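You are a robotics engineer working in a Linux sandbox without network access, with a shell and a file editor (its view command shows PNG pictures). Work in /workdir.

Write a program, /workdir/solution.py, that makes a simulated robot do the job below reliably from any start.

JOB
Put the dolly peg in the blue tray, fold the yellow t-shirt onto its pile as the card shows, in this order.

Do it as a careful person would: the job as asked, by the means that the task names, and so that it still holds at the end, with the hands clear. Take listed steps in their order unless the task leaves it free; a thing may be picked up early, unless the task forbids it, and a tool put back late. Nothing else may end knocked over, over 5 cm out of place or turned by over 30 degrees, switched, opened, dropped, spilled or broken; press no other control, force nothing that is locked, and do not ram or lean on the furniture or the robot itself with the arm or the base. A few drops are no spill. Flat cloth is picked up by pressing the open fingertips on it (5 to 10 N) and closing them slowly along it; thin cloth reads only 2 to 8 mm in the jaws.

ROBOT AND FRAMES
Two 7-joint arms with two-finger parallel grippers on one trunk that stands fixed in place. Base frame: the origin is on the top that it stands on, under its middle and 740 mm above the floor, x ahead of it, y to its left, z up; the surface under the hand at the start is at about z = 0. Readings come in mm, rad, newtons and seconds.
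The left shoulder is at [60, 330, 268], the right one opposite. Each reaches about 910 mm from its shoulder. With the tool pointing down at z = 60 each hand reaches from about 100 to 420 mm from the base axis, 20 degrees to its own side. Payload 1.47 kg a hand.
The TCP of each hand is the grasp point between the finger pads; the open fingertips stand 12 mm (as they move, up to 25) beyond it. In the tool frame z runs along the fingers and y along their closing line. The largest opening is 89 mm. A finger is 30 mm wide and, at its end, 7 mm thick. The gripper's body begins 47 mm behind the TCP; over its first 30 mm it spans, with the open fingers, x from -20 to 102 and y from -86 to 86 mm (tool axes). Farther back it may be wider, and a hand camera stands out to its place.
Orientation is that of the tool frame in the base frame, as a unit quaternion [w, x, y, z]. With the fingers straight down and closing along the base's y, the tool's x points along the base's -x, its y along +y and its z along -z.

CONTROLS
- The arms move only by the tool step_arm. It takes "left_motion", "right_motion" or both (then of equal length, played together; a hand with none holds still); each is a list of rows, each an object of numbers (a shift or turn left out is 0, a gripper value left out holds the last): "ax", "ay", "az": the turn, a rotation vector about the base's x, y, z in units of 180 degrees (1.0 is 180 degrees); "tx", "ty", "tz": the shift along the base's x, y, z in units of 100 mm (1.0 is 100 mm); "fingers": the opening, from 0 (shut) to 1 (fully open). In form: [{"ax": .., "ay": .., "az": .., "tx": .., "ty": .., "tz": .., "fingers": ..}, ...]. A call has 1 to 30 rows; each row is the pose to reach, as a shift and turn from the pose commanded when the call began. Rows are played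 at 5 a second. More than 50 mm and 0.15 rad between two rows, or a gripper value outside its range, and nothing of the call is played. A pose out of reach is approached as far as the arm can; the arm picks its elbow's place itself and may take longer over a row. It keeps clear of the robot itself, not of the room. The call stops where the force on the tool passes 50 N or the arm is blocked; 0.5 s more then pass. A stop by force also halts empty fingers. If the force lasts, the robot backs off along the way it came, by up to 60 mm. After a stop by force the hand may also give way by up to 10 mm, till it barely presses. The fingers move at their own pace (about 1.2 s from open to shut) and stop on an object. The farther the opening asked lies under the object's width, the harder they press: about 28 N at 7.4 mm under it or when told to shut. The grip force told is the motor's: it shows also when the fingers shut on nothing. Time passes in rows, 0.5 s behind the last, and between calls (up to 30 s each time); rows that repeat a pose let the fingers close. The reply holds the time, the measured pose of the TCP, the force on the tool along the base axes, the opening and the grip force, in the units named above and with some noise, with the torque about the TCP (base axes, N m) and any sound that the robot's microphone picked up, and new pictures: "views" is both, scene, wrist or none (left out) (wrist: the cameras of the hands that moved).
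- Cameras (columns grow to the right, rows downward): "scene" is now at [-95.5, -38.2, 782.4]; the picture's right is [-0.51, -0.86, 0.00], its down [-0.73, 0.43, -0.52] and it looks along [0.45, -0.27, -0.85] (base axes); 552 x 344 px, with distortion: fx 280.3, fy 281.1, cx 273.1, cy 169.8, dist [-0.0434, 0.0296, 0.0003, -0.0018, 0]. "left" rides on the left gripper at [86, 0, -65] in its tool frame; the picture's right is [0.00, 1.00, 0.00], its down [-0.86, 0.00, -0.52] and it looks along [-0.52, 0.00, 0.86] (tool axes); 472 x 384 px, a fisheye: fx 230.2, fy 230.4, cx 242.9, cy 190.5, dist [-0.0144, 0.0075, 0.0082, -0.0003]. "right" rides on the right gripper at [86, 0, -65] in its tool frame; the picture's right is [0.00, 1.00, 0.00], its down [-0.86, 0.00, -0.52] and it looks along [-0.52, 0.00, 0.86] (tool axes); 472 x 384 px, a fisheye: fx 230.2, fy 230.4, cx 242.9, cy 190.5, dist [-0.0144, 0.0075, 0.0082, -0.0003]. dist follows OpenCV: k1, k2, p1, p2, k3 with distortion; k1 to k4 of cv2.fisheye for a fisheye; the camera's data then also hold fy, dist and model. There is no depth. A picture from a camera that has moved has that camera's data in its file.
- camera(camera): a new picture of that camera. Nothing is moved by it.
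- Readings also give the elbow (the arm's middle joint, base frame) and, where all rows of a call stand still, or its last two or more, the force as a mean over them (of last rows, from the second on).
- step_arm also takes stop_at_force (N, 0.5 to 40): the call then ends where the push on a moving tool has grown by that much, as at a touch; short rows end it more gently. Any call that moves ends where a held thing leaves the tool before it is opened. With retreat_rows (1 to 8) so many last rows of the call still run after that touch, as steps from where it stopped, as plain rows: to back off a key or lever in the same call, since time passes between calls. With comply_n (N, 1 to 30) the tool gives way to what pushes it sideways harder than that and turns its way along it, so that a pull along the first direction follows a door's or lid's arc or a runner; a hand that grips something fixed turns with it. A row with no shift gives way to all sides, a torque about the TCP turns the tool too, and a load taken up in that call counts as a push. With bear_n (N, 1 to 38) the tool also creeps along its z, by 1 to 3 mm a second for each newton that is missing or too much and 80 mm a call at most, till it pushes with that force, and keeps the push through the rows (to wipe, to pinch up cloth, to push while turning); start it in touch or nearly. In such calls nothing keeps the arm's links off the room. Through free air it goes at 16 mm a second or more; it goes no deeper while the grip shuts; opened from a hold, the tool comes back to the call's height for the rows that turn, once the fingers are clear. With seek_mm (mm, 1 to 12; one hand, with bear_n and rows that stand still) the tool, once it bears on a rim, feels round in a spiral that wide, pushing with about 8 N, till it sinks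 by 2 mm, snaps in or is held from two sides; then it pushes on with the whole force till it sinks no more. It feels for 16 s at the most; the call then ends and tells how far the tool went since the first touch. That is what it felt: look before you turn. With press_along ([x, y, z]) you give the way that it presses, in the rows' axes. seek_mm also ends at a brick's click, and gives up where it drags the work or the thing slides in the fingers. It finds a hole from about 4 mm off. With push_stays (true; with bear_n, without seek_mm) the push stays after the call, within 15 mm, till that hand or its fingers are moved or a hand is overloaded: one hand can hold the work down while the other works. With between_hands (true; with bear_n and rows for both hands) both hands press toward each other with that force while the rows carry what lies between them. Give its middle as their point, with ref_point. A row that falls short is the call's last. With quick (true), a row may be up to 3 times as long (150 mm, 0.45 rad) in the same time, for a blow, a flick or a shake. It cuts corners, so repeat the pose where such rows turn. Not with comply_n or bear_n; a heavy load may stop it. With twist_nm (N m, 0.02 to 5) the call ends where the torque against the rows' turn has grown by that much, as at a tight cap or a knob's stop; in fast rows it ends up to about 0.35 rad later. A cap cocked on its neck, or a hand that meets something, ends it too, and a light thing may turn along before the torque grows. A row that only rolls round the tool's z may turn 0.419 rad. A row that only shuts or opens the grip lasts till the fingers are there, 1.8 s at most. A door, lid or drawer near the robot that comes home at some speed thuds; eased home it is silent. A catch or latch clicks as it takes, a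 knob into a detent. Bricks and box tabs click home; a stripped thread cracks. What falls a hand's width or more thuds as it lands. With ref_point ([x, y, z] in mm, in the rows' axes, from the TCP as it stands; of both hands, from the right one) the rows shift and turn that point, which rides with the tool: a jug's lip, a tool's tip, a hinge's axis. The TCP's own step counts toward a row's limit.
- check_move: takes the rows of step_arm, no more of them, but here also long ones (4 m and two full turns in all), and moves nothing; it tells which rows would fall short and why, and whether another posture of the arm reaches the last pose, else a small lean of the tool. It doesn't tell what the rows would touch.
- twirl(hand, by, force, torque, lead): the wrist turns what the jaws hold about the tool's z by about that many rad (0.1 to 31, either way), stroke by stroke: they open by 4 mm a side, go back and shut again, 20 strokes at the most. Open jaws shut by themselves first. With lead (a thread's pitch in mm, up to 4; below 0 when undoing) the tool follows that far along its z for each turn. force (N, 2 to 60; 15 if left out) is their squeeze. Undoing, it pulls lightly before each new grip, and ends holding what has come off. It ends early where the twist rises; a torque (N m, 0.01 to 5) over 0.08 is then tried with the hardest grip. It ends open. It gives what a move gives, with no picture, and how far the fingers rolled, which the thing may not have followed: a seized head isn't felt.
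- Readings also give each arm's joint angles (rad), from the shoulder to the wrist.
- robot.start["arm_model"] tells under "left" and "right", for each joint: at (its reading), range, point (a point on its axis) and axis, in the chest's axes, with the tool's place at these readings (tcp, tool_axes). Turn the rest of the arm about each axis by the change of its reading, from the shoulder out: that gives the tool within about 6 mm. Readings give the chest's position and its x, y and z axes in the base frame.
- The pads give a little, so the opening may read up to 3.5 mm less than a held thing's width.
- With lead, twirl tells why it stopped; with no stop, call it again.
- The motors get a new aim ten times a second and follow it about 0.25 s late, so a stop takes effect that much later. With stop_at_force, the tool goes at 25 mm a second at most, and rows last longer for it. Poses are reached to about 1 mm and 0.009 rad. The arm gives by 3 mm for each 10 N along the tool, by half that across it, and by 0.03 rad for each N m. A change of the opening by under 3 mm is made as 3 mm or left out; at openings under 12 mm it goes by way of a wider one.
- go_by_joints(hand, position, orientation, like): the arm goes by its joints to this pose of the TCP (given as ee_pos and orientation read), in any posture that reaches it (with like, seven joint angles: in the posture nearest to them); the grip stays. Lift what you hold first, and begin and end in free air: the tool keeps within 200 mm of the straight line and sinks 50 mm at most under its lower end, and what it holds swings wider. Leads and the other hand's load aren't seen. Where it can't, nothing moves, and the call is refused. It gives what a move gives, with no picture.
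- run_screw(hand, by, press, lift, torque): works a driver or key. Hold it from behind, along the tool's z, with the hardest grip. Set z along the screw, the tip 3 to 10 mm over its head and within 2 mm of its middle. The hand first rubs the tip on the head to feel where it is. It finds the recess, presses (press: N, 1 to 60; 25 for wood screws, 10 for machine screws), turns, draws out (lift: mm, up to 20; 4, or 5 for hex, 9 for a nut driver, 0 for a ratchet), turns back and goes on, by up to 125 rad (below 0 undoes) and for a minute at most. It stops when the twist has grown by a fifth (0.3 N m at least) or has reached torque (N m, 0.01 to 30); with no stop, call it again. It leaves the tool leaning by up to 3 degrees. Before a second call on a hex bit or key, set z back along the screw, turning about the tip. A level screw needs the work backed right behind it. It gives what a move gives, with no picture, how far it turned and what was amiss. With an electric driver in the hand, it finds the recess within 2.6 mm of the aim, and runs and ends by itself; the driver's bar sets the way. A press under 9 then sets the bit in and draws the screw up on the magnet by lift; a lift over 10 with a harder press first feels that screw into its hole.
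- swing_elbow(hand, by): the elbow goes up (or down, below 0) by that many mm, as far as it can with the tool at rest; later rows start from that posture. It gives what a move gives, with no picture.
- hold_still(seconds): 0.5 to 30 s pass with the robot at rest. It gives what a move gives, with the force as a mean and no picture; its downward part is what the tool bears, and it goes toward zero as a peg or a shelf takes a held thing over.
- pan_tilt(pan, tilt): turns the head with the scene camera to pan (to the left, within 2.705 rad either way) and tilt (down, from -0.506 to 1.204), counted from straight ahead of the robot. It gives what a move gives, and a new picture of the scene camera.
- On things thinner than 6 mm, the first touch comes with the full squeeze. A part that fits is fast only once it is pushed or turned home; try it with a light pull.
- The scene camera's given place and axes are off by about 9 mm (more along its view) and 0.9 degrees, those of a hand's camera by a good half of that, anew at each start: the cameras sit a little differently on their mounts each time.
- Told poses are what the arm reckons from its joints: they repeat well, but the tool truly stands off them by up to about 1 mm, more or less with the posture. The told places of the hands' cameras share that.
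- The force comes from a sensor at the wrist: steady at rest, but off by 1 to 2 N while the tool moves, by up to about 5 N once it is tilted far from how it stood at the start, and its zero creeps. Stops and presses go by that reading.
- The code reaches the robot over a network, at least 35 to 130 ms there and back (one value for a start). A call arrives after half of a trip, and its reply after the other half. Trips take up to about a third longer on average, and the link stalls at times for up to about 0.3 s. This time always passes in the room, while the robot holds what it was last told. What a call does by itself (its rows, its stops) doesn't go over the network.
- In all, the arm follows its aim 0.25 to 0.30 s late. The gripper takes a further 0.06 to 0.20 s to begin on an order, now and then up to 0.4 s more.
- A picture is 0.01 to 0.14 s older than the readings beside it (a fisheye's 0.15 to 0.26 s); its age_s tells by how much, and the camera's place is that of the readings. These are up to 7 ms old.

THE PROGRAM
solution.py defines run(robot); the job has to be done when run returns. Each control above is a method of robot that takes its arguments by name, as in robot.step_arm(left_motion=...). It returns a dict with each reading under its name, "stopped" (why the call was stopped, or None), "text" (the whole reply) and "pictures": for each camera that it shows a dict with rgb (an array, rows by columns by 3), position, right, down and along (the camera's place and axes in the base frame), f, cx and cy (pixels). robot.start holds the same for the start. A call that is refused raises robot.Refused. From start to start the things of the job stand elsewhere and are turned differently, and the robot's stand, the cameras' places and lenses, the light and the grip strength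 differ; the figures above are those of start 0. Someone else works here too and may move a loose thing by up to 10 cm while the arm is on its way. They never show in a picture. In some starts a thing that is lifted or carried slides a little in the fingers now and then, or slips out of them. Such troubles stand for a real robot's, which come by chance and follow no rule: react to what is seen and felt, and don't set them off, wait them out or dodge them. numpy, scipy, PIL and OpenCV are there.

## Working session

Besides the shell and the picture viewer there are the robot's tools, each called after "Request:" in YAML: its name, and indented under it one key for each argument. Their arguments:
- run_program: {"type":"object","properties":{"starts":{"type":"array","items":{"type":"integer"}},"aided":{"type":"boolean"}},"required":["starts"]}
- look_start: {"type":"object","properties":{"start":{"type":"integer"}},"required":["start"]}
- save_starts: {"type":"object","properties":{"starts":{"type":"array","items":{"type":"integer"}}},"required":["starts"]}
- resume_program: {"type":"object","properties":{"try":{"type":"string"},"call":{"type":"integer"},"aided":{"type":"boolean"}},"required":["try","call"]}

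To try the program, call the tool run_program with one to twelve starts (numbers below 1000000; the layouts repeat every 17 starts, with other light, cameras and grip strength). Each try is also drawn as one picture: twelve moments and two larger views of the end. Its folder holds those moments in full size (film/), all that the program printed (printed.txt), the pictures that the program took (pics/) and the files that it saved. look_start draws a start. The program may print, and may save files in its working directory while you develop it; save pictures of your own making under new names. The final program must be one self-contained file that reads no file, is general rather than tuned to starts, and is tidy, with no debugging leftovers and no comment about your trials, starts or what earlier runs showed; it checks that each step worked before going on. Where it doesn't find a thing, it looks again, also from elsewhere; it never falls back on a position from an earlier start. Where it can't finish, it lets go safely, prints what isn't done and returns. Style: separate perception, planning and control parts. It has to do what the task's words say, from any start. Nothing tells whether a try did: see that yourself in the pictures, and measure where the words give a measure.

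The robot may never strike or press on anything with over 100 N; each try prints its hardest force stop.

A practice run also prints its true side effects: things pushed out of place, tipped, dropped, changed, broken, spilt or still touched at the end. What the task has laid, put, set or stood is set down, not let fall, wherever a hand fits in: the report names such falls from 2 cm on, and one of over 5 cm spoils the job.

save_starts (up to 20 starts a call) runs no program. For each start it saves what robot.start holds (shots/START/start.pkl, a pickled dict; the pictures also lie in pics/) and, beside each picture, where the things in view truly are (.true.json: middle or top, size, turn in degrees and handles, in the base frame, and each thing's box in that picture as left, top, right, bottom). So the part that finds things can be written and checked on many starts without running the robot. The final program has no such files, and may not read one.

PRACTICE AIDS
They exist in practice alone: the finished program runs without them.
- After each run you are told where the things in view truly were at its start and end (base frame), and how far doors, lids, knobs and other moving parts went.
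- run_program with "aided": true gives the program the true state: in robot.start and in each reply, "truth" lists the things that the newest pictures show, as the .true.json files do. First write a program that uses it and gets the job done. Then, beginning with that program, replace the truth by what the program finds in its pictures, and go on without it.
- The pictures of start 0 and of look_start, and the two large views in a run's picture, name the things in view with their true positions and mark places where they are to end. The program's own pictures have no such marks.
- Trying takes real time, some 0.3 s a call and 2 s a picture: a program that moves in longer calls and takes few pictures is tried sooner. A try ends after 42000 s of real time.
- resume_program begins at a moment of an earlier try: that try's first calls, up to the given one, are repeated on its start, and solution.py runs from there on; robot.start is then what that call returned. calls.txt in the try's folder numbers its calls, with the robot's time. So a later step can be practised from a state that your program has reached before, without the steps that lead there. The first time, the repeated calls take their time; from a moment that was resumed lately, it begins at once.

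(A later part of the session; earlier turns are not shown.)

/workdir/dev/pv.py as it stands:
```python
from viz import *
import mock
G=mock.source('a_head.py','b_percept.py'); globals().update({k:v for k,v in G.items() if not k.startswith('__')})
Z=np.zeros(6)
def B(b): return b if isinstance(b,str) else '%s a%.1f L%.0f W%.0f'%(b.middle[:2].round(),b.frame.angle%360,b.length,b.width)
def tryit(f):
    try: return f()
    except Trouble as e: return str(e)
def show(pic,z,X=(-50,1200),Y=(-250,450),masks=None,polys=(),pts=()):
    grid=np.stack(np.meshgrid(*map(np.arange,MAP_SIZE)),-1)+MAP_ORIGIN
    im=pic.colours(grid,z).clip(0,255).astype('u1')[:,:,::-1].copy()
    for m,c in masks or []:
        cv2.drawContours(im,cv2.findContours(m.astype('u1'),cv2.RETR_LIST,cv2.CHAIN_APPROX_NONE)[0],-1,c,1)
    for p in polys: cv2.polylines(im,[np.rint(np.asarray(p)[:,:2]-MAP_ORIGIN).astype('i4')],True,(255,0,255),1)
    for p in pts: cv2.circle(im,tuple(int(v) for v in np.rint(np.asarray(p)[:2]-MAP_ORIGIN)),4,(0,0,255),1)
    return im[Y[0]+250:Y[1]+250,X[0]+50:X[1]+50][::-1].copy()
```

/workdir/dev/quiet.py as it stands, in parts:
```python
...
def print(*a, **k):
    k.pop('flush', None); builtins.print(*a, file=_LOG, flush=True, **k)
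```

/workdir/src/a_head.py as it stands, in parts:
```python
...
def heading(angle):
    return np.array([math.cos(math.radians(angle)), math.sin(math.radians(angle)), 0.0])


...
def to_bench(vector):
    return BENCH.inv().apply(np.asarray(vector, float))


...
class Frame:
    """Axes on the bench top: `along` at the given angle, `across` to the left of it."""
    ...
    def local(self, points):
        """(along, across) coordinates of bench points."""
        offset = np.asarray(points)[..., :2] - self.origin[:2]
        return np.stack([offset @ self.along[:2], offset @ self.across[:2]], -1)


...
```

```bash
cd /workdir/dev; cat > ends.py <<'EOF'
import sys,glob,cv2,numpy as np
run=int(sys.argv[1]); ims=[]
for d in sorted(glob.glob(f'/workdir/runs/{run:03d}_start*'),key=lambda d:int(d.split('start')[-1])):
    im=cv2.imread(d+'/film.png')[660:940,820:1120].copy(); im=cv2.resize(im,None,fx=1.4,fy=1.4,interpolation=cv2.INTER_CUBIC)
    cv2.putText(im,d.split('start')[-1],(5,25),0,.9,(255,255,255),2); ims.append(im)
ims+=[ims[0]*0]*(-len(ims)%4)
cv2.imwrite('m1.png',np.vstack([np.hstack(ims[i:i+4]) for i in range(0,len(ims),4)]))
EOF
python ends.py 31; ls ../runs | sed 's/_start/ /' | awk '{l=$2%17; a[l]=a[l]" "$1":"$2} END{for(k in a) print k, a[k]}' | sort -n
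```

```text
0  003:0 004:0 005:0 006:0 007:0 008:0 009:0 010:0 011:0 012:0 013:0 014:0 015:0 017:0 018:0 019:0 020:0 022:0 024:0 025:0 026:0 027:17 028:34 030:51 031:68
1  008:1 009:1 010:1 011:1 012:1 013:1 014:1 016:1 017:1 018:1 019:1 020:1 023:1 025:1 027:18 028:35 030:52 031:69
2  006:2 007:2 008:2 009:2 010:2 011:2 012:2 013:2 014:2 017:2 018:2 019:2 020:2 025:2 026:2 027:19 028:36 029:53 031:70
3  007:3 008:3 010:3 011:3 012:3 013:3 014:3 017:3 018:3 019:3 020:3 021:3 027:20 028:37 030:54 031:71
4  007:4 008:4 009:4 010:4 011:4 012:4 013:4 014:4 017:4 018:4 019:4 020:4 021:4 025:4 026:4 028:21 029:38 030:55 031:72
5  008:5 009:5 010:5 011:5 012:5 013:5 014:5 017:5 018:5 019:5 020:5 021:5 026:5 028:22 029:39 030:56 031:73
6  008:6 009:6 010:6 011:6 012:6 013:6 014:6 017:6 018:6 019:6 020:6 021:6 026:6 027:23 028:40 029:57 030:74
7  007:7 008:7 010:7 012:7 014:7 017:7 018:7 019:7 020:7 021:7 026:7 027:24 028:41 030:58 031:75
8  007:8 008:8 010:8 011:8 012:8 021:8 026:8 028:25 029:42 030:59
9  007:9 008:9 009:9 010:9 013:9 017:9 018:9 019:9 020:9 021:9 026:9 027:26 029:43 030:60
10  009:10 017:10 018:10 019:10 020:10 026:10 027:27 028:44 029:61 030:78
11  009:11 021:11 027:28 029:45 031:62
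12  007:12 008:12 010:12 017:12 018:12 019:12 020:12 021:12 027:29 029:46 031:63
13  008:13 009:13 010:13 012:13 013:13 014:13 017:13 018:13 019:13 020:13 026:13 027:30 029:47 031:64
14  009:14 013:14 014:14 021:14 025:14 026:14 028:31 029:48 030:65
15  021:15 027:32 029:49 031:66
16  009:16 021:16 024:16 025:16 026:16 028:33 030:50 031:67
```

View /workdir/dev/m1.png

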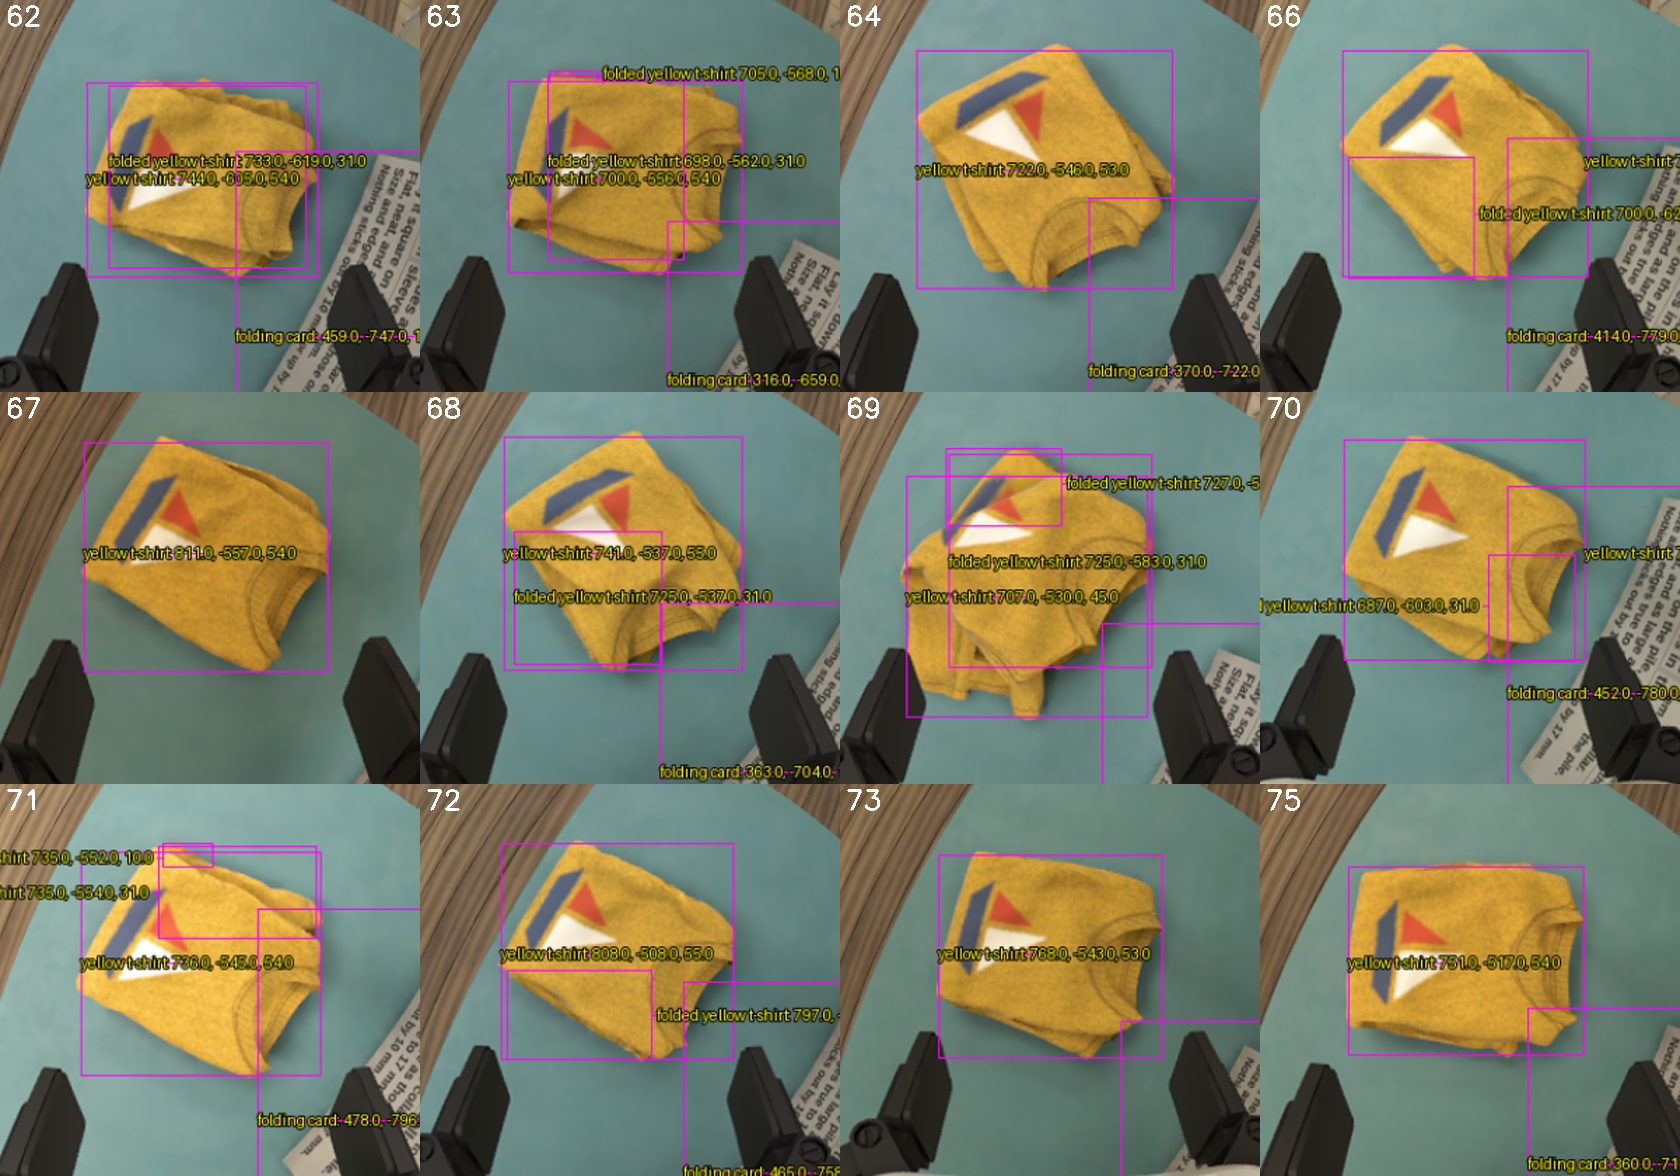

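```bash
cd /workdir/runs; for d in 015* 016* 022* 023* 024* 025_start1 029_start38 030_start52 028_start35 027_start18; do echo $d $(grep -o "#[0-9]* t=[0-9.]* real=[0-9]*" $d/log.txt | tail -1); done; for d in 030_start52 028_start35 027_start18; do echo == $d; grep -E "^==|HELD|find_folded|find_half|plan_workspace" $d/log.txt | cut -c1-170 | sed -n '3,40p'; done
```

```text
015_start0
016_start1
022_start0
023_start1
024_start0 #67 t=88.1 real=292
024_start16 #68 t=86.4 real=302
025_start1 #228 t=302.0 real=6314
029_start38 #195 t=278.2 real=4983
030_start52 #197 t=282.6 real=4876
028_start35 #197 t=277.2 real=7890
027_start18 #195 t=276.6 real=6634
== 030_start52
== see_spread
== turn_over F(500,316 a-89.9) {'length': 447, 'span': 517, 'shoulder': 425}
    plan_workspace -> F(367,176 a-15.0)
    HELD turn_over {'left': 3.6, 'right': 3.6}
== see_half_folded Box(F(367,176 a-15.0) mid [582. 118.] L447 W172 top6)
    find_half_folded -> Half(F(333,87 a-15.9) corner [ -6. 233.] tip [325. 337.])
== fold_side Half(F(333,87 a-15.9) corner [ -6. 233.] tip [325. 337.])
    HELD fold_side {'left': 2.3, 'right': 1.6}
== see_strip Box(F(359,178 a-15.9) mid [573. 117.] L447 W178 top6)
    find_folded -> Box(F(351,172 a-13.7) mid [567. 120.] L445 W168 top6) flank 86
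== fold_hem Box(F(351,172 a-13.7) mid [567. 120.] L445 W168 top6) flank 86
    HELD fold_hem {'left': 6.4, 'right': 3.6}
== see_packet Box(F(389,163 a-13.7) mid [496. 137.] L220 W180 top14)
    find_folded -> Box(F(385,169 a-16.9) mid [489. 137.] L218 W186 top14) flank 93
== flip Box(F(385,169 a-16.9) mid [489. 137.] L218 W186 top14) flank 93
    HELD flip {'left': 7.2, 'right': 7.5}
== see_flipped Box(F(602,302 a250.0) mid [565. 200.] L218 W186 top14)
    find_folded -> Box(F(602,324 a256.6) mid [575. 212.] L230 W179 top14) flank 90
== stack Box(F(602,324 a256.6) mid [575. 212.] L230 W179 top14) flank 90
    HELD stack {'right': 7.2}
== see_stacked Box(F(951,207 a-102.8) mid [927. 101.] L219 W180 top40)
== 028_start35
== see_spread
== turn_over F(501,317 a-90.0) {'length': 449, 'span': 518, 'shoulder': 424}
    plan_workspace -> F(368,176 a-15.0)
    HELD turn_over {'left': 4.9, 'right': 3.2}
== see_half_folded Box(F(368,176 a-15.0) mid [585. 118.] L449 W184 top6)
    find_half_folded -> Half(F(335,72 a-14.1) corner [  0. 253.] tip [335. 344.])
== fold_side Half(F(335,72 a-14.1) corner [  0. 253.] tip [335. 344.])
    HELD fold_side {'left': 2.9, 'right': 1.6}
== see_strip Box(F(359,167 a-14.1) mid [577. 113.] L449 W184 top6)
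    find_folded -> Box(F(357,164 a-13.0) mid [574. 114.] L445 W168 top6) flank 85
== fold_hem Box(F(357,164 a-13.0) mid [574. 114.] L445 W168 top6) flank 85
    HELD fold_hem {'left': 5.2, 'right': 4.3}
== see_packet Box(F(389,157 a-13.0) mid [496. 132.] L220 W180 top14)
    find_folded -> Box(F(387,158 a-12.1) mid [496. 134.] L223 W177 top14) flank 90
== flip Box(F(387,158 a-12.1) mid [496. 134.] L223 W177 top14) flank 90
    HELD flip {'left': 7.2, 'right': 7.2}
== see_flipped Box(F(603,305 a250.0) mid [565. 200.] L223 W177 top14)
    find_folded -> Box(F(605,325 a256.0) mid [577. 215.] L228 W178 top14) flank 90
== stack Box(F(605,325 a256.0) mid [577. 215.] L228 W178 top14) flank 90
    HELD stack {'right': 6.8}
== see_stacked Box(F(952,207 a-102.9) mid [927. 100.] L220 W181 top41)
== 027_start18
== see_spread
== turn_over F(501,316 a-90.0) {'length': 447, 'width': 333, 'shoulder': 423}
    plan_workspace -> F(367,176 a-15.0)
    HELD turn_over {'left': 4.0, 'right': 4.0}
== see_half_folded Box(F(367,176 a-15.0) mid [582. 118.] L447 W184 top6)
    find_half_folded -> Half(F(334,82 a-15.5) corner [ -2. 247.] tip [328. 343.])
== fold_side Half(F(334,82 a-15.5) corner [ -2. 247.] tip [328. 343.])
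    HELD fold_side {'left': 2.8, 'right': 1.6}
== see_strip Box(F(361,176 a-15.5) mid [576. 117.] L447 W184 top6)
    find_folded -> Box(F(358,171 a-14.1) mid [573. 117.] L443 W171 top6) flank 86
== fold_hem Box(F(358,171 a-14.1) mid [573. 117.] L443 W171 top6) flank 86
    HELD fold_hem {'left': 4.8, 'right': 4.4}
== see_packet Box(F(389,164 a-14.1) mid [496. 137.] L221 W183 top14)
    find_folded -> Box(F(382,159 a-11.9) mid [491. 135.] L223 W192 top14) flank 98
== flip Box(F(382,159 a-11.9) mid [491. 135.] L223 W192 top14) flank 98
    HELD flip {'left': 7.2, 'right': 7.2}
== see_flipped Box(F(603,305 a250.0) mid [565. 200.] L223 W192 top14)
    find_folded -> Box(F(608,320 a251.3) mid [573. 215.] L222 W192 top14) flank 100
== stack Box(F(608,320 a251.3) mid [573. 215.] L222 W192 top14) flank 100
    HELD stack {'right': 6.8}
== see_stacked Box(F(952,207 a-103.0) mid [927. 100.] L220 W181 top40)grep: 015_start0/log.txt: No such file or directory
grep: 016_start1/log.txt: No such file or directory
grep: 022_start0/log.txt: No such file or directory
grep: 023_start1/log.txt: No such file or directory
```

```bash
cd /workdir/dev; export PYTHONPATH=.:$PYTHONPATH; cat > t41.py <<'EOF'
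from pv import *
R={62:([744,-605,54],[[728,-717,43],[642,-661,46],[816,-659,46],[669,-612,55],[652,-680,45]],[733,-619],143),
63:([700,-556,54],[[727,-686,45],[605,-608,45],[752,-608,50],[622,-562,57],[638,-656,43]],[698,-562],147),
64:([722,-546,53],[[650,-674,52],[617,-525,47],[734,-616,50],[668,-495,55],[605,-561,43]],[708,-550],103),
66:([714,-621,55],[[664,-738,42],[604,-614,47],[734,-667,50],[643,-580,59],[601,-659,43]],[700,-620],114),
67:([811,-557,54],[[787,-680,45],[716,-601,46],[832,-616,50],[733,-537,63],[720,-627,43]],[804,-559],132),
68:([741,-537,55],[[661,-630,43],[633,-534,46],[764,-601,51],[674,-486,60],[628,-549,45]],[725,-537],108),
69:([707,-530,45],[[554,-477,2],[603,-411,9],[672,-567,49],[674,-567,58],[655,-638,43]],[725,-583],122),
70:([704,-595,54],[[645,-679,51],[594,-608,46],[737,-659,51],[639,-568,56],[618,-679,43]],[687,-603],130),
71:([736,-545,54],[[726,-683,42],[643,-596,46],[754,-600,53],[661,-519,57],[639,-612,43]],[735,-554],130),
72:([808,-508,55],[[760,-617,45],[703,-563,46],[846,-557,53],[734,-483,63],[730,-586,44]],[797,-512],135),
73:([768,-543,53],[[750,-652,43],[658,-595,46],[807,-590,50],[692,-556,56],[708,-638,43]],[760,-553],152),
75:([751,-517,54],[[777,-621,43],[680,-584,45],[802,-570,50],[675,-547,65],[701,-628,43]],[746,-534],161)}
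if __name__=='__main__':
  for s,(m,p,c,y) in R.items():
    a=y+135;c=to_bench([*c,0]);fr=Frame(c-114.5*heading(a),a)
    print(s,'mid',fr.local(to_bench(m)).round(),'pts',fr.local(to_bench(p)).round().astype(int).tolist(),[q[2] for q in p])
EOF
python t41.py
```

```text
62 mid [97.  0.] pts [[196, 55], [203, -47], [96, 90], [147, -55], [212, -28]] [43, 46, 46, 55, 45]
63 mid [108.  -2.] pts [[203, 92], [204, -53], [124, 70], [156, -64], [226, 1]] [45, 45, 50, 57, 43]
64 mid [100.  -1.] pts [[199, 108], [198, -45], [104, 70], [141, -63], [217, -12]] [52, 47, 50, 55, 43]
66 mid [102.   7.] pts [[195, 93], [200, -45], [103, 57], [150, -60], [221, -5]] [42, 47, 50, 59, 43]
67 mid [108.   3.] pts [[208, 79], [208, -28], [132, 61], [153, -64], [222, -6]] [45, 46, 50, 63, 43]
68 mid [99.  5.] pts [[204, 69], [201, -31], [97, 73], [147, -64], [210, -19]] [43, 46, 51, 60, 45]
69 mid [102. -54.] pts [[203, -181], [127, -211], [151, -42], [149, -41], [203, 10]] [2, 9, 49, 58, 43]
70 mid [96.  5.] pts [[196, 31], [189, -56], [112, 75], [129, -58], [216, 14]] [51, 46, 51, 56, 43]
71 mid [108.  -6.] pts [[204, 93], [212, -27], [130, 47], [149, -74], [225, -17]] [42, 46, 53, 57, 43]
72 mid [104.   5.] pts [[215, 48], [217, -30], [112, 66], [139, -65], [214, 5]] [45, 46, 53, 63, 44]
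73 mid [102.   2.] pts [[207, 38], [199, -70], [125, 59], [149, -59], [214, -6]] [43, 46, 50, 56, 43]
75 mid [97. -1.] pts [[187, 58], [183, -46], [130, 65], [150, -63], [218, -12]] [43, 45, 50, 65, 43]
```

```bash
cd /workdir/dev; python - <<'EOF'
import cv2,numpy as np
im=cv2.imread('/workdir/runs/031_start69/film.png')
out=[]
for r,c in ((1,2),(1,3),(2,0),(2,1),(2,2),(2,3)):
    t=im[200*r+35:200*r+150,320*c+70:320*c+185]; out.append(cv2.resize(t,None,fx=4.5,fy=4.5,interpolation=cv2.INTER_CUBIC))
cv2.imwrite('m2.png',np.vstack([np.hstack(out[:3]),np.hstack(out[3:])]))
EOF
cd ../runs; for s in 62 63 64 66 67 68 69 70 71 72 73 75; do echo -n "$s: "; awk '{k=substr($4,1,4); if(k=="step"){n++} else {if(n>3) printf "%d ", n; n=0}} END{print ""}' 031_start$s/calls.txt; done
```

```text
62: 9 9 4 22 12 15 20 16 
63: 8 4 20 13 15 20 16 
64: 8 4 20 13 15 20 16 
66: 8 4 22 13 15 20 27 
67: 8 4 20 13 15 20 16 
68: 9 4 20 13 15 20 16 
69: 8 4 21 13 26 20 27 
70: 8 4 22 13 16 20 16 
71: 8 4 20 13 15 20 27 
72: 9 4 21 13 15 20 16 
73: 9 4 22 13 16 20 16 
75: 8 4 21 13 15 20 17 
```

View /workdir/dev/m2.png

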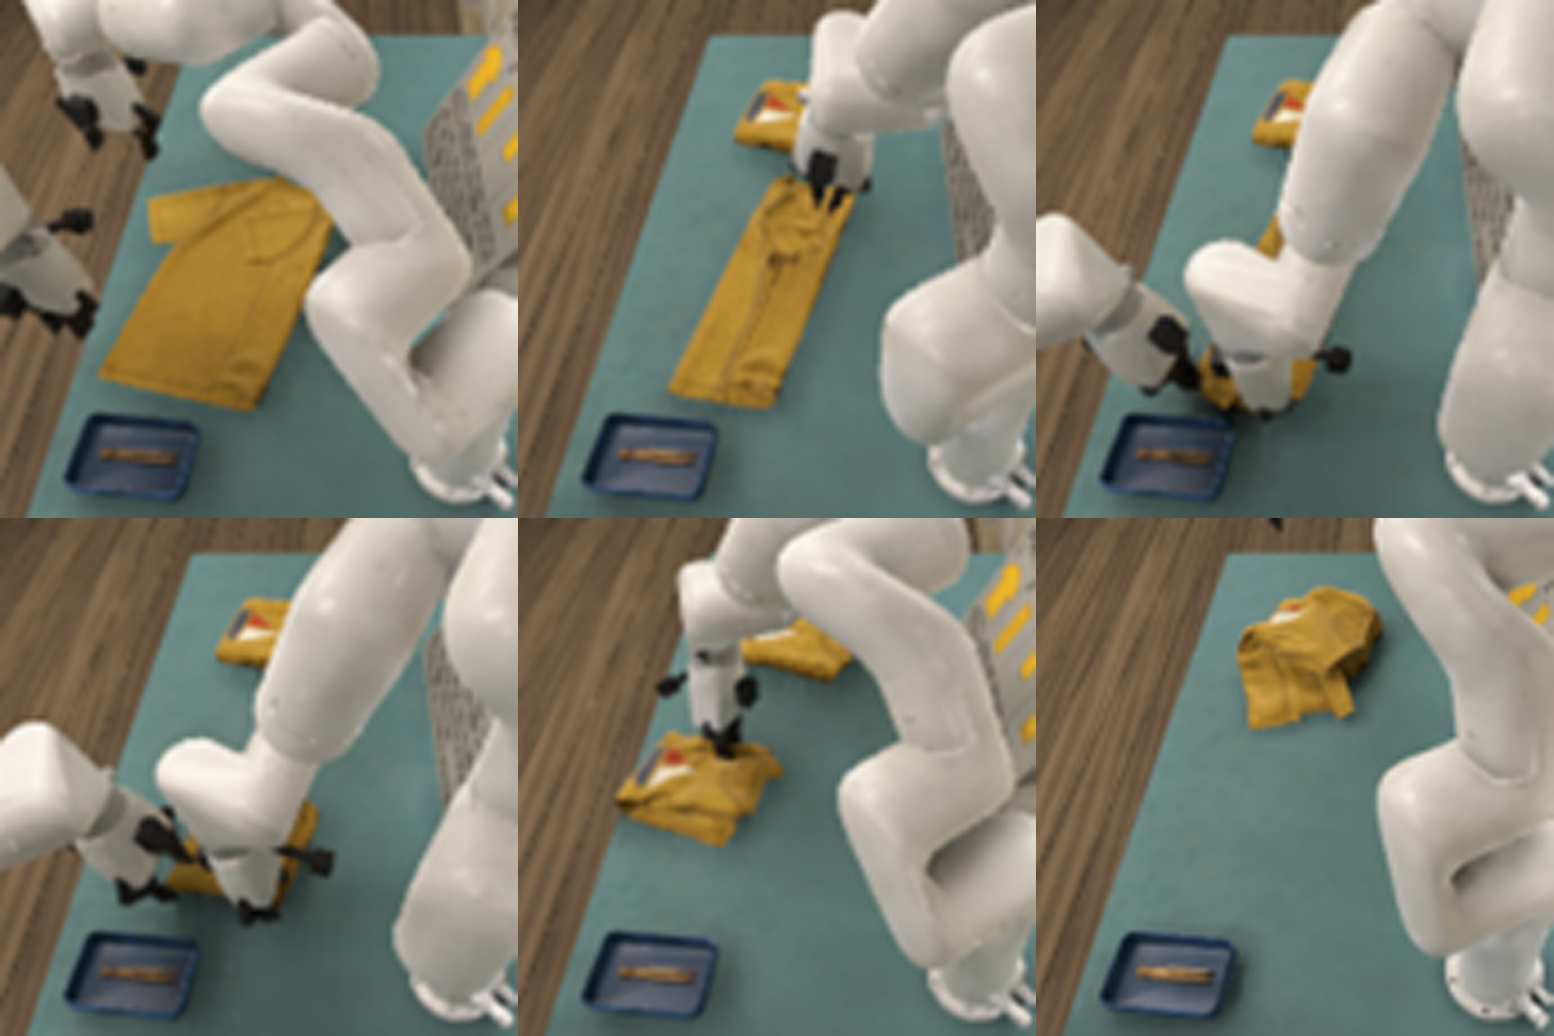

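```bash
cd /workdir/runs; for d in 02[5-9]* 030*; do [ -f $d/log.txt ] && awk -v d=$d '/^== fold_hem/{f=1;n=0} f&&/^  (step|bear)/{n++} f&&/HELD/{print d, n, $0; f=0}' $d/log.txt; done | awk '{print $1,$2,$6,$8}' | tr '\n' ';' | fold -w 200; echo; sed -n '/^== fold_hem/,/^== see_packet/p' 030_start52/log.txt | cut -c1-190
```

```text
025_start0 8 4.0, 3.6};025_start1 8 5.2, 4.4};025_start14 19 6.0, 4.8};025_start16 8 5.2, 4.0};025_start2 19 5.0, 4.0};025_start4 8 3.2, 3.5};026_start0 8 4.8, 4.4};026_start10 9 5.1, 4.1};026_start13
 8 3.5, 3.9};026_start14 9 5.2, 5.2};026_start16 8 5.6, 3.2};026_start2 9 5.0, 4.3};026_start4 9 4.8, 4.5};026_start5 8 3.4, 4.2};026_start6 9 4.4, 5.2};026_start7 8 5.3, 3.9};026_start8 9 5.8, 4.7};0
26_start9 8 4.0, 4.3};027_start17 8 4.7, 4.0};027_start18 8 4.8, 4.4};027_start19 8 2.3, 3.9};027_start20 8 5.2, 4.0};027_start23 8 3.7, 3.7};027_start24 8 5.6, 4.4};027_start26 8 6.1, 4.1};027_start2
7 8 6.2, 5.1};027_start28 8 4.5, 4.8};027_start29 8 6.1, 6.1};027_start30 8 4.8, 4.4};027_start32 8 4.8, 4.4};028_start21 8 6.0, 4.4};028_start22 8 6.1, 4.8};028_start25 8 4.9, 5.2};028_start31 8 6.5,
 4.8};028_start33 8 4.3, 4.1};028_start34 8 6.8, 6.5};028_start35 8 5.2, 4.3};028_start36 8 5.0, 4.3};028_start37 8 4.0, 3.6};028_start40 8 6.3, 3.9};028_start41 8 5.9, 5.6};028_start44 8 3.9, 4.5};02
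9_start38 8 5.9, 4.9};029_start39 8 6.4, 4.4};029_start42 8 6.5, 3.6};029_start43 8 6.0, 3.9};029_start45 8 5.9, 3.2};029_start46 8 7.3, 4.3};029_start47 8 6.4, 4.8};029_start48 8 3.8, 4.5};029_start4
9 8 5.1, 4.8};029_start53 8 6.3, 4.0};029_start57 8 5.1, 3.2};029_start61 8 4.7, 4.4};030_start50 8 4.8, 3.7};030_start51 8 4.9, 3.5};030_start52 8 6.4, 3.6};030_start54 8 4.1, 4.8};030_start56 8 3.9,
 3.9};030_start58 8 5.9, 3.2};030_start59 8 4.8, 3.5};030_start60 8 5.3, 4.0};030_start65 8 5.9, 3.7};030_start74 8 5.2, 4.4};030_start78 8 4.9, 4.2};
== fold_hem Box(F(351,172 a-13.7) mid [567. 120.] L445 W168 top6) flank 86
  jump #108 t=157.3 real=1623 l [200 480 250] F[0 0 0] w16.4 q7=-0.48 eY284 | r [351 104 115] F[0 0 0] w88.8 q7=2.84 eY-220
  jump #109 t=159.9 real=1628 l [382 232 115] F[0 0 1] w16.4 q7=1.16 eY285 | r [351 105 115] F[0 0 0] w88.8 q7=2.84 eY-220
    pic 19_fold_hem #111
      truth [[351, 148, 21], [360, 190, 18], [645, 40, 24], [704, 162, 16], [769, 69, 2]] top 30.0
    cloth_shift -> 12.864399909973145
  step #112 t=163.2 real=1670 l [381 232   9] F[0 0 0] w42.4 q7=1.10 eY286 | r [350 105   5] F[0 0 4] w42.8 q7=2.85 eY-163
  bear #113 t=164.5 real=1714 l [383 233   4] F[-1  0  6] w42.4 q7=1.09 eY287 | r [351 106   4] F[ 0 -2  8] w43.2 q7=2.86 eY-162
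       torque l [-13.   0.   4.] tilt 0.2 z 4.0 r [25.  5.  5.] tilt -0.5 z 4.2
  bear #114 t=165.3 real=1748 l [383 232   4] F[-1  0  8] w42.8 q7=1.10 eY286 | r [351 106   4] F[ 0 -2  8] w43.2 q7=2.86 eY-162
       torque l [-10.   3.   3.] tilt 0.0 z 3.9 r [32.  6.  5.] tilt -0.5 z 4.0
  step #115 t=166.7 real=1798 l [384 233   5] F[ 1 -2  7] w30.8 q7=1.09 eY286 | r [351 107   5] F[ 0 -2  9] w32.8 q7=2.86 eY-163
  step #116 t=168.1 real=1853 l [384 233   6] F[ 1 -2  7] w21.2 q7=1.10 eY287 | r [351 107   6] F[ 1 -2  8] w23.1 q7=2.85 eY-164
  step #117 t=169.4 real=1906 l [384 232   6] F[ 1 -1  7] w11.6 q7=1.10 eY286 | r [352 107   6] F[ 1 -1  6] w14.0 q7=2.85 eY-164
  step #118 t=170.7 real=1963 l [384 233   5] F[ 1 -2  8] w6.4 q7=1.10 eY286 | r [351 108   6] F[ 0 -1 10] w4.8 q7=2.86 eY-164
  step #119 t=171.7 real=2009 l [378 233  23] F[0 0 1] w6.4 q7=1.11 eY287 | r [349 101  21] F[0 0 0] w3.6 q7=2.83 eY-181
    HELD fold_hem {'left': 6.4, 'right': 3.6}
  step #120 t=173.0 real=2067 l [305 253  84] F[0 0 0] w6.4 q7=1.06 eY288 | r [274 121  82] F[0 0 0] w3.6 q7=2.80 eY-211
  step #121 t=174.8 real=2133 l [237 269 104] F[0 0 0] w6.4 q7=1.01 eY285 | r [206 138 100] F[0 0 0] w3.6 q7=2.78 eY-215
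  step #122 t=177.1 real=2213 l [367 239  88] F[0 0 0] w6.4 q7=1.13 eY289 | r [333 108  86] F[0 0 0] w3.6 q7=2.82 eY-213
  step #123 t=178.5 real=2267 l [483 213  63] F[0 0 0] w6.4 q7=1.24 eY283 | r [452  81  60] F[0 0 0] w3.6 q7=2.56 eY-190
  step #124 t=180.7 real=2358 l [562 196  47] F[0 0 0] w6.0 q7=1.18 eY278 | r [530  66  46] F[ 0  1 -1] w3.6 q7=2.21 eY-129
  step #125 t=182.0 real=2405 l [567 196  51] F[0 0 0] w17.9 q7=1.19 eY276 | r [534  64  49] F[ 1  0 -1] w17.6 q7=2.21 eY-130
  step #126 t=183.2 real=2450 l [597 189  55] F[0 0 0] w17.9 q7=1.13 eY276 | r [565  56  52] F[ 1  0 -1] w17.6 q7=2.15 eY-117
  step #127 t=185.2 real=2460 l [579 192 131] F[0 0 0] w17.9 q7=1.19 eY276 | r [548  61 130] F[ 1  0 -1] w17.6 q7=2.31 eY-165
  jump #128 t=188.1 real=2467 l [199 480 249] F[0 0 0] w17.9 q7=-0.48 eY284 | r [548  61 129] F[ 0  0 -1] w17.6 q7=2.31 eY-165
== see_packet Box(F(389,163 a-13.7) mid [496. 137.] L220 W180 top14)
```

```bash
cd /workdir/runs; for d in 025_start14 025_start2; do echo "#### $d"; sed -n '/^== fold_hem/,/^== flip/p' $d/log.txt | grep -v torque | cut -c1-150; done; for d in 02[7-9]* 030*; do echo $d $(grep -E "find_folded ->" $d/log.txt | grep -o "L[0-9]* W[0-9]*" | tr '\n' ' ') $(grep -E "HELD (flip|stack)" $d/log.txt | grep -o "[0-9]\.[0-9]" | tr '\n' ' '); done
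```

```text
#### 025_start14
== fold_hem Box(F(299,164 a-13.0) mid [514. 114.] L442 W164 top6) flank 84
  jump #108 t=146.4 real=1107 l [200 479 250] F[0 0 0] w15.6 q7=-0.48 eY283 | r [297 100 116] F[0 0 0] w88.8 q7=2.83 eY-221
  jump #109 t=149.1 real=1114 l [326 222 115] F[1 0 0] w15.6 q7=1.15 eY277 | r [297 100 116] F[0 0 0] w88.8 q7=2.83 eY-221
    pic 19_fold_hem #111
      truth [[300, 141, 8], [303, 165, 12], [607, 31, 26], [643, 159, 13], [718, 71, 2]] top 39.0
    cloth_shift -> 7.387199878692627
  step #112 t=151.7 real=1130 l [326 221   8] F[0 0 0] w37.6 q7=1.06 eY279 | r [298 100   6] F[0 0 2] w38.4 q7=2.82 eY-172
  bear #113 t=153.0 real=1160 l [328 221   5] F[ 0 -1  6] w38.4 q7=1.05 eY279 | r [298 100   4] F[ 1 -1  7] w38.8 q7=2.83 eY-171
  bear #114 t=153.8 real=1178 l [329 221   5] F[ 0 -1  7] w38.0 q7=1.04 eY279 | r [298 100   4] F[ 1 -1  7] w38.8 q7=2.83 eY-171
  step #115 t=155.0 real=1208 l [330 221   6] F[ 0 -2  8] w28.4 q7=1.03 eY279 | r [299 101   5] F[ 2 -2  9] w30.4 q7=2.82 eY-172
  step #116 t=156.3 real=1238 l [329 222   6] F[ 1 -2  7] w22.0 q7=1.03 eY279 | r [299 101   6] F[ 2 -1  7] w20.8 q7=2.83 eY-172
  step #117 t=157.6 real=1277 l [329 222   6] F[0 0 9] w12.4 q7=1.02 eY280 | r [299 101   6] F[ 2 -1  6] w13.2 q7=2.83 eY-171
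  step #118 t=158.8 real=1313 l [330 221   6] F[ 0 -2 10] w2.8 q7=1.02 eY280 | r [299 101   5] F[ 1 -1  9] w4.0 q7=2.82 eY-171
  step #119 t=159.7 real=1338 l [321 222  22] F[0 0 0] w2.8 q7=1.08 eY278 | r [296  96  22] F[0 0 0] w2.8 q7=2.83 eY-189
  step #120 t=160.5 real=1358 l [326 222  10] F[0 0 0] w2.8 q7=1.07 eY279 | r [298 100   6] F[-1  0  4] w2.8 q7=2.83 eY-172
  step #121 t=162.0 real=1404 l [326 222   9] F[0 0 0] w38.0 q7=1.07 eY279 | r [298 100   6] F[0 1 3] w38.0 q7=2.83 eY-173
  step #122 t=163.1 real=1450 l [330 221   9] F[0 0 0] w48.0 q7=1.06 eY279 | r [302  99   4] F[0 0 2] w48.0 q7=2.81 eY-171
  bear #123 t=164.3 real=1501 l [333 221   4] F[0 0 6] w48.4 q7=1.06 eY279 | r [302 100   3] F[ 1 -1  8] w48.4 q7=2.82 eY-169
  bear #124 t=165.1 real=1533 l [333 220   4] F[ 1 -1  6] w48.8 q7=1.07 eY279 | r [302 100   3] F[ 0 -1  8] w48.4 q7=2.83 eY-169
  step #125 t=166.4 real=1580 l [334 221   5] F[ 0 -1  8] w39.2 q7=1.07 eY279 | r [302 100   4] F[ 2 -2  8] w39.2 q7=2.82 eY-171
  step #126 t=167.7 real=1618 l [335 221   6] F[ 1 -2  8] w30.0 q7=1.07 eY279 | r [303 101   5] F[ 2 -1  8] w30.0 q7=2.82 eY-171
  step #127 t=169.0 real=1660 l [334 221   7] F[ 1 -1  8] w22.4 q7=1.07 eY278 | r [303 101   5] F[ 2 -1  8] w22.4 q7=2.82 eY-171
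  step #128 t=170.3 real=1701 l [333 221   7] F[ 0 -1  7] w12.8 q7=1.07 eY279 | r [302 100   5] F[2 0 7] w13.2 q7=2.81 eY-172
  step #129 t=171.5 real=1742 l [334 221   6] F[ 1 -2  8] w6.0 q7=1.07 eY279 | r [303 101   5] F[ 1 -1  9] w4.8 q7=2.81 eY-170
  step #130 t=172.4 real=1771 l [326 221  22] F[0 0 0] w6.0 q7=1.09 eY279 | r [300  96  21] F[0 0 0] w4.8 q7=2.81 eY-186
    HELD fold_hem {'left': 6.0, 'right': 4.8}
  step #131 t=174.5 real=1830 l [236 244 104] F[0 0 0] w6.0 q7=1.06 eY280 | r [209 117 103] F[1 0 0] w4.8 q7=2.78 eY-216
  step #132 t=176.7 real=1958 l [370 214  89] F[ 0  0 -1] w6.0 q7=1.17 eY279 | r [341  87  87] F[1 0 0] w4.8 q7=2.82 eY-211
  step #133 t=178.8 real=2103 l [489 192  63] F[-1  0 -1] w6.0 q7=1.28 eY272 | r [457  66  60] F[0 0 0] w4.8 q7=2.57 eY-200
  step #134 t=181.5 real=2255 l [566 176  47] F[0 0 0] w4.8 q7=1.21 eY268 | r [538  50  47] F[0 0 0] w4.8 q7=2.17 eY-132
  step #135 t=182.6 real=2313 l [572 177  52] F[0 0 0] w18.0 q7=1.19 eY269 | r [541  50  49] F[0 0 0] w17.6 q7=2.17 eY-132
  step #136 t=183.8 real=2348 l [601 169  54] F[0 0 0] w18.0 q7=1.15 eY267 | r [573  42  51] F[0 0 0] w17.6 q7=2.12 eY-117
  step #137 t=185.1 real=2366 l [585 174 132] F[0 0 1] w18.0 q7=1.22 eY269 | r [555  47 130] F[0 0 0] w17.6 q7=2.27 eY-167
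  jump #138 t=187.8 real=2374 l [199 481 251] F[0 0 0] w18.0 q7=-0.48 eY284 | r [555  47 130] F[0 0 0] w17.6 q7=2.27 eY-165
== see_packet Box(F(392,142 a-13.0) mid [497. 118.] L216 W176 top14)
  jump #139 t=191.5 real=2384 l [200 480 251] F[0 0 0] w18.0 q7=-0.48 eY284 | r [498 122 170] F[0 0 0] w17.6 q7=-0.39 eY-209
  step #140 t=193.3 real=2389 l [200 480 251] F[0 0 0] w18.0 q7=-0.48 eY284 | r [498 122 170] F[0 0 0] w88.8 q7=-0.39 eY-209
    pic 20_see_packet #142
      truth [[607, 54, 5], [580, 120, 28], [484, 54, 16], [514, 192, 8], [587, 102, 2]] top 49.0
    find_folded -> Box(F(397,140 a-15.3) mid [504. 110.] L224 W178 top14) flank 90
== flip Box(F(397,140 a-15.3) mid [504. 110.] L224 W178 top14) flank 90
#### 025_start2
== fold_hem Box(F(316,149 a-11.1) mid [533. 107.] L443 W161 top6) flank 83
  jump #107 t=149.9 real=1190 l [201 480 250] F[0 0 0] w15.5 q7=-0.48 eY284 | r [317  87 116] F[0 0 0] w88.8 q7=2.84 eY-222
  jump #108 t=152.8 real=1196 l [341 207 115] F[ 0  1 -1] w15.5 q7=1.22 eY277 | r [317  87 117] F[0 0 0] w88.8 q7=2.84 eY-223
    pic 19_fold_hem #110
      truth [[321, 136, 15], [319, 152, 13], [631, 27, 22], [668, 149, 14], [740, 69, 2]] top 35.0
    cloth_shift -> 8.468600273132324
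  step #111 t=155.9 real=1220 l [340 207   8] F[0 1 0] w37.6 q7=1.12 eY274 | r [317  87   6] F[1 0 2] w38.0 q7=2.84 eY-177
  bear #112 t=157.1 real=1248 l [343 206   5] F[0 0 6] w38.0 q7=1.11 eY274 | r [317  88   5] F[ 1 -1  7] w38.3 q7=2.85 eY-175
  bear #113 t=157.9 real=1270 l [343 206   5] F[-2  1  9] w38.0 q7=1.11 eY274 | r [317  88   5] F[ 1 -1  7] w38.3 q7=2.85 eY-175
  step #114 t=159.3 real=1305 l [344 207   5] F[-1  0  8] w30.4 q7=1.11 eY274 | r [318  88   5] F[ 2 -2  8] w28.4 q7=2.85 eY-175
  step #115 t=160.6 real=1341 l [344 207   6] F[ 1 -1  6] w21.1 q7=1.11 eY274 | r [317  89   6] F[ 2 -2  8] w18.8 q7=2.85 eY-175
  step #116 t=161.9 real=1378 l [343 207   6] F[0 0 8] w12.9 q7=1.11 eY274 | r [318  89   6] F[ 2 -1  7] w12.5 q7=2.84 eY-176
  step #117 t=163.9 real=1473 l [344 207   5] F[ 1 -1  8] w2.6 q7=1.10 eY275 | r [317  90   5] F[ 2 -1  8] w4.0 q7=2.85 eY-174
  step #118 t=164.8 real=1515 l [336 208  23] F[ 0  0 -1] w2.6 q7=1.14 eY274 | r [316  84  23] F[1 0 0] w4.0 q7=2.83 eY-190
  step #119 t=165.7 real=1550 l [340 207   9] F[0 1 0] w2.6 q7=1.12 eY274 | r [316  86   6] F[0 0 3] w4.0 q7=2.84 eY-178
  step #120 t=167.1 real=1599 l [340 206   9] F[ 0  1 -1] w37.6 q7=1.12 eY274 | r [316  86   6] F[0 0 3] w4.0 q7=2.84 eY-178
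  step #121 t=168.3 real=1634 l [345 207   8] F[0 1 0] w47.9 q7=1.13 eY274 | r [316  86   6] F[0 0 3] w4.0 q7=2.84 eY-178
  bear #122 t=169.5 real=1675 l [345 207   3] F[-1  3  8] w48.8 q7=1.13 eY274 | r [316  86   6] F[0 0 3] w4.0 q7=2.84 eY-178
  bear #123 t=170.2 real=1701 l [347 206   3] F[1 0 7] w48.5 q7=1.15 eY273 | r [316  86   6] F[0 0 3] w4.0 q7=2.84 eY-178
  step #124 t=171.6 real=1741 l [349 206   4] F[ 2 -1  6] w39.3 q7=1.15 eY273 | r [316  86   6] F[0 0 2] w4.0 q7=2.84 eY-178
  step #125 t=172.9 real=1777 l [350 206   5] F[ 2 -2  6] w30.0 q7=1.16 eY272 | r [316  86   6] F[0 0 3] w4.0 q7=2.84 eY-178
  step #126 t=174.2 real=1812 l [350 206   5] F[ 2 -3  6] w20.8 q7=1.17 eY272 | r [316  86   6] F[0 0 2] w4.0 q7=2.84 eY-178
  step #127 t=175.6 real=1864 l [350 206   6] F[ 3 -3  6] w11.6 q7=1.18 eY272 | r [316  86   6] F[0 0 3] w4.0 q7=2.84 eY-178
  step #128 t=177.3 real=2009 l [351 206   5] F[ 2 -4  8] w5.0 q7=1.18 eY272 | r [316  86   6] F[0 0 3] w4.0 q7=2.84 eY-178
  step #129 t=178.2 real=2076 l [338 208  22] F[ 0  1 -1] w5.0 q7=1.14 eY274 | r [318  88  26] F[1 0 0] w4.0 q7=2.85 eY-189
    HELD fold_hem {'left': 5.0, 'right': 4.0}
  step #130 t=179.4 real=2120 l [283 220  84] F[ 0  0 -1] w5.0 q7=1.14 eY276 | r [258  95  83] F[1 1 0] w4.0 q7=2.80 eY-216
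  step #131 t=180.5 real=2180 l [233 231 104] F[ 0  0 -1] w5.0 q7=1.12 eY278 | r [209 106 103] F[1 0 0] w4.0 q7=2.79 eY-218
  step #132 t=182.7 real=2294 l [369 204  89] F[ 0  0 -1] w5.0 q7=1.22 eY276 | r [346  78  87] F[1 1 0] w4.0 q7=2.83 eY-211
  step #133 t=184.2 real=2353 l [489 185  62] F[ 0  1 -1] w5.0 q7=1.32 eY269 | r [466  61  60] F[ 1 -1  0] w4.0 q7=2.54 eY-200
  step #134 t=186.2 real=2425 l [569 173  49] F[ 0  1 -1] w5.0 q7=1.25 eY266 | r [543  50  46] F[1 0 0] w4.0 q7=2.13 eY-123
  step #135 t=187.4 real=2465 l [572 173  50] F[ 0  1 -1] w17.5 q7=1.24 eY267 | r [548  48  50] F[ 1 -1  0] w18.2 q7=2.13 eY-125
  step #136 t=188.6 real=2523 l [603 167  56] F[ 1  2 -1] w17.5 q7=1.18 eY266 | r [579  42  51] F[1 0 0] w18.2 q7=2.08 eY-110
  step #137 t=189.9 real=2606 l [586 170 132] F[0 1 0] w17.5 q7=1.25 eY267 | r [561  47 130] F[1 0 0] w18.2 q7=2.25 eY-163
  jump #138 t=192.7 real=2613 l [199 480 250] F[0 0 0] w17.5 q7=-0.48 eY284 | r [561  47 130] F[1 0 0] w18.2 q7=2.25 eY-163
== see_packet Box(F(393,134 a-11.1) mid [499. 114.] L215 W173 top14)
  jump #139 t=196.4 real=2627 l [200 480 250] F[0 0 0] w17.5 q7=-0.48 eY285 | r [500 119 170] F[0 0 0] w18.2 q7=-0.43 eY-209
  step #140 t=198.2 real=2633 l [200 480 250] F[0 0 0] w17.5 q7=-0.48 eY285 | r [500 119 170] F[0 0 0] w88.8 q7=-0.43 eY-209
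    pic 20_see_packet #142
      truth [[600, 71, 5], [567, 122, 39], [482, 73, 11], [502, 208, 10], [580, 133, 2]] top 44.0
    find_folded -> Box(F(392,143 a-10.4) mid [498. 124.] L214 W188 top14) flank 95
== flip Box(F(392,143 a-10.4) mid [498. 124.] L214 W188 top14) flank 95
027_start17 L437 W168 L219 W191 L218 W188 8.7 7.1 6.5
027_start18 L443 W171 L223 W192 L222 W192 7.2 7.2 6.8
027_start19 L443 W165 L223 W176 L233 W181 7.4 6.6 9.0
027_start20 L442 W170 L223 W190 L225 W192 7.2 8.0 6.0
027_start23 L440 W171 L218 W189 L222 W187 7.1 7.1 6.9
027_start24 L440 W163 L220 W187 L221 W188 7.2 8.0 6.8
027_start26 L443 W168 L223 W183 L228 W190 6.7 7.5 7.2
027_start27 L440 W176 L220 W195 L228 W200 6.6 8.2 6.6
027_start28 L442 W171 L218 W191 L228 W200 8.1 7.6 7.6
027_start29 L435 W175 L219 W195 L224 W197 8.1 6.7 6.1
027_start30 L438 W172 L217 W193 L220 W192 6.8 8.4 6.4
027_start32 L444 W168 L223 W189 L220 W185 7.3 7.3 6.8
028_start21 L434 W172 L222 W182 L226 W186 7.1 7.7 6.8
028_start22 L443 W173 L219 W184 L224 W193 8.2 7.5 6.8
028_start25 L440 W165 L224 W179 L224 W171 7.2 8.4 8.7
028_start31 L443 W172 L218 W186 L233 W189 6.8 7.2 6.8
028_start33 L443 W169 L220 W183 L228 W181 8.1 7.2 6.7
028_start34 L442 W169 L226 W180 L227 W181 7.7 6.8 7.1
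028_start35 L445 W168 L223 W177 L228 W178 7.2 7.2 6.8
028_start36 L439 W172 L222 W184 L231 W187 6.9 7.3 6.9
028_start37 L442 W171 L220 W187 L217 W178 8.4 7.6 6.8
028_start40 L437 W166 L230 W189 L238 W189 8.4 7.2 6.9
028_start41 L444 W166 L222 W178 L218 W182 8.4 7.6 6.7
028_start44 L445 W170 L221 W181 L227 W187 6.7 9.2 7.3
029_start38 L441 W169 L225 W184 L223 W185 7.6 7.6 6.5
029_start39 L441 W171 L219 W184 L230 W183 7.6 7.6 7.2
029_start42 L440 W170 L217 W188 L221 W185 7.1 8.8 6.8
029_start43 L442 W170 L222 W188 L228 W191 8.1 6.9 6.0
029_start45 L444 W166 L220 W188 L224 W192 7.3 6.8 5.9
029_start46 L443 W169 L222 W187 L223 W183 7.6 7.3 6.3
029_start47 L436 W173 L218 W192 L225 W189 8.8 8.4 6.0
029_start48 L444 W167 L223 W180 L238 W191 8.0 6.6 8.0
029_start49 L442 W153 L220 W170 L229 W172 7.2 6.8 6.1
029_start53 L443 W172 L220 W182 L226 W183 7.1 6.7 6.3
029_start57 L440 W171 L218 W188 L230 W187 7.7 7.2 9.6
029_start61 L438 W171 L220 W184 L233 W187 7.5 7.3 8.3
030_start50 L439 W167 L218 W182 L230 W181 7.6 6.9 6.4
030_start51 L439 W167 L216 W185 L232 W189 7.5 6.7 7.5
030_start52 L445 W168 L218 W186 L230 W179 7.2 7.5 7.2
030_start54 L447 W159 L217 W173 L234 W174 7.0 6.7 7.0
030_start55
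030_start56 L445 W158 L225 W175 L229 W178 7.5 8.1 7.2
030_start58 L445 W168 L218 W187 L230 W190 8.9 6.5 6.8
030_start59 L441 W165 L219 W178 L224 W187 9.0 8.0 6.7
030_start60 L444 W167 L221 W184 L228 W186 9.3 6.8 6.8
030_start65 L441 W166 L217 W184 L225 W184 7.8 7.0 6.7
030_start74 L442 W162 L219 W178 L225 W175 6.8 8.0 7.6
030_start78 L441 W167 L217 W178 L229 W177 8.4 6.8 7.2
```

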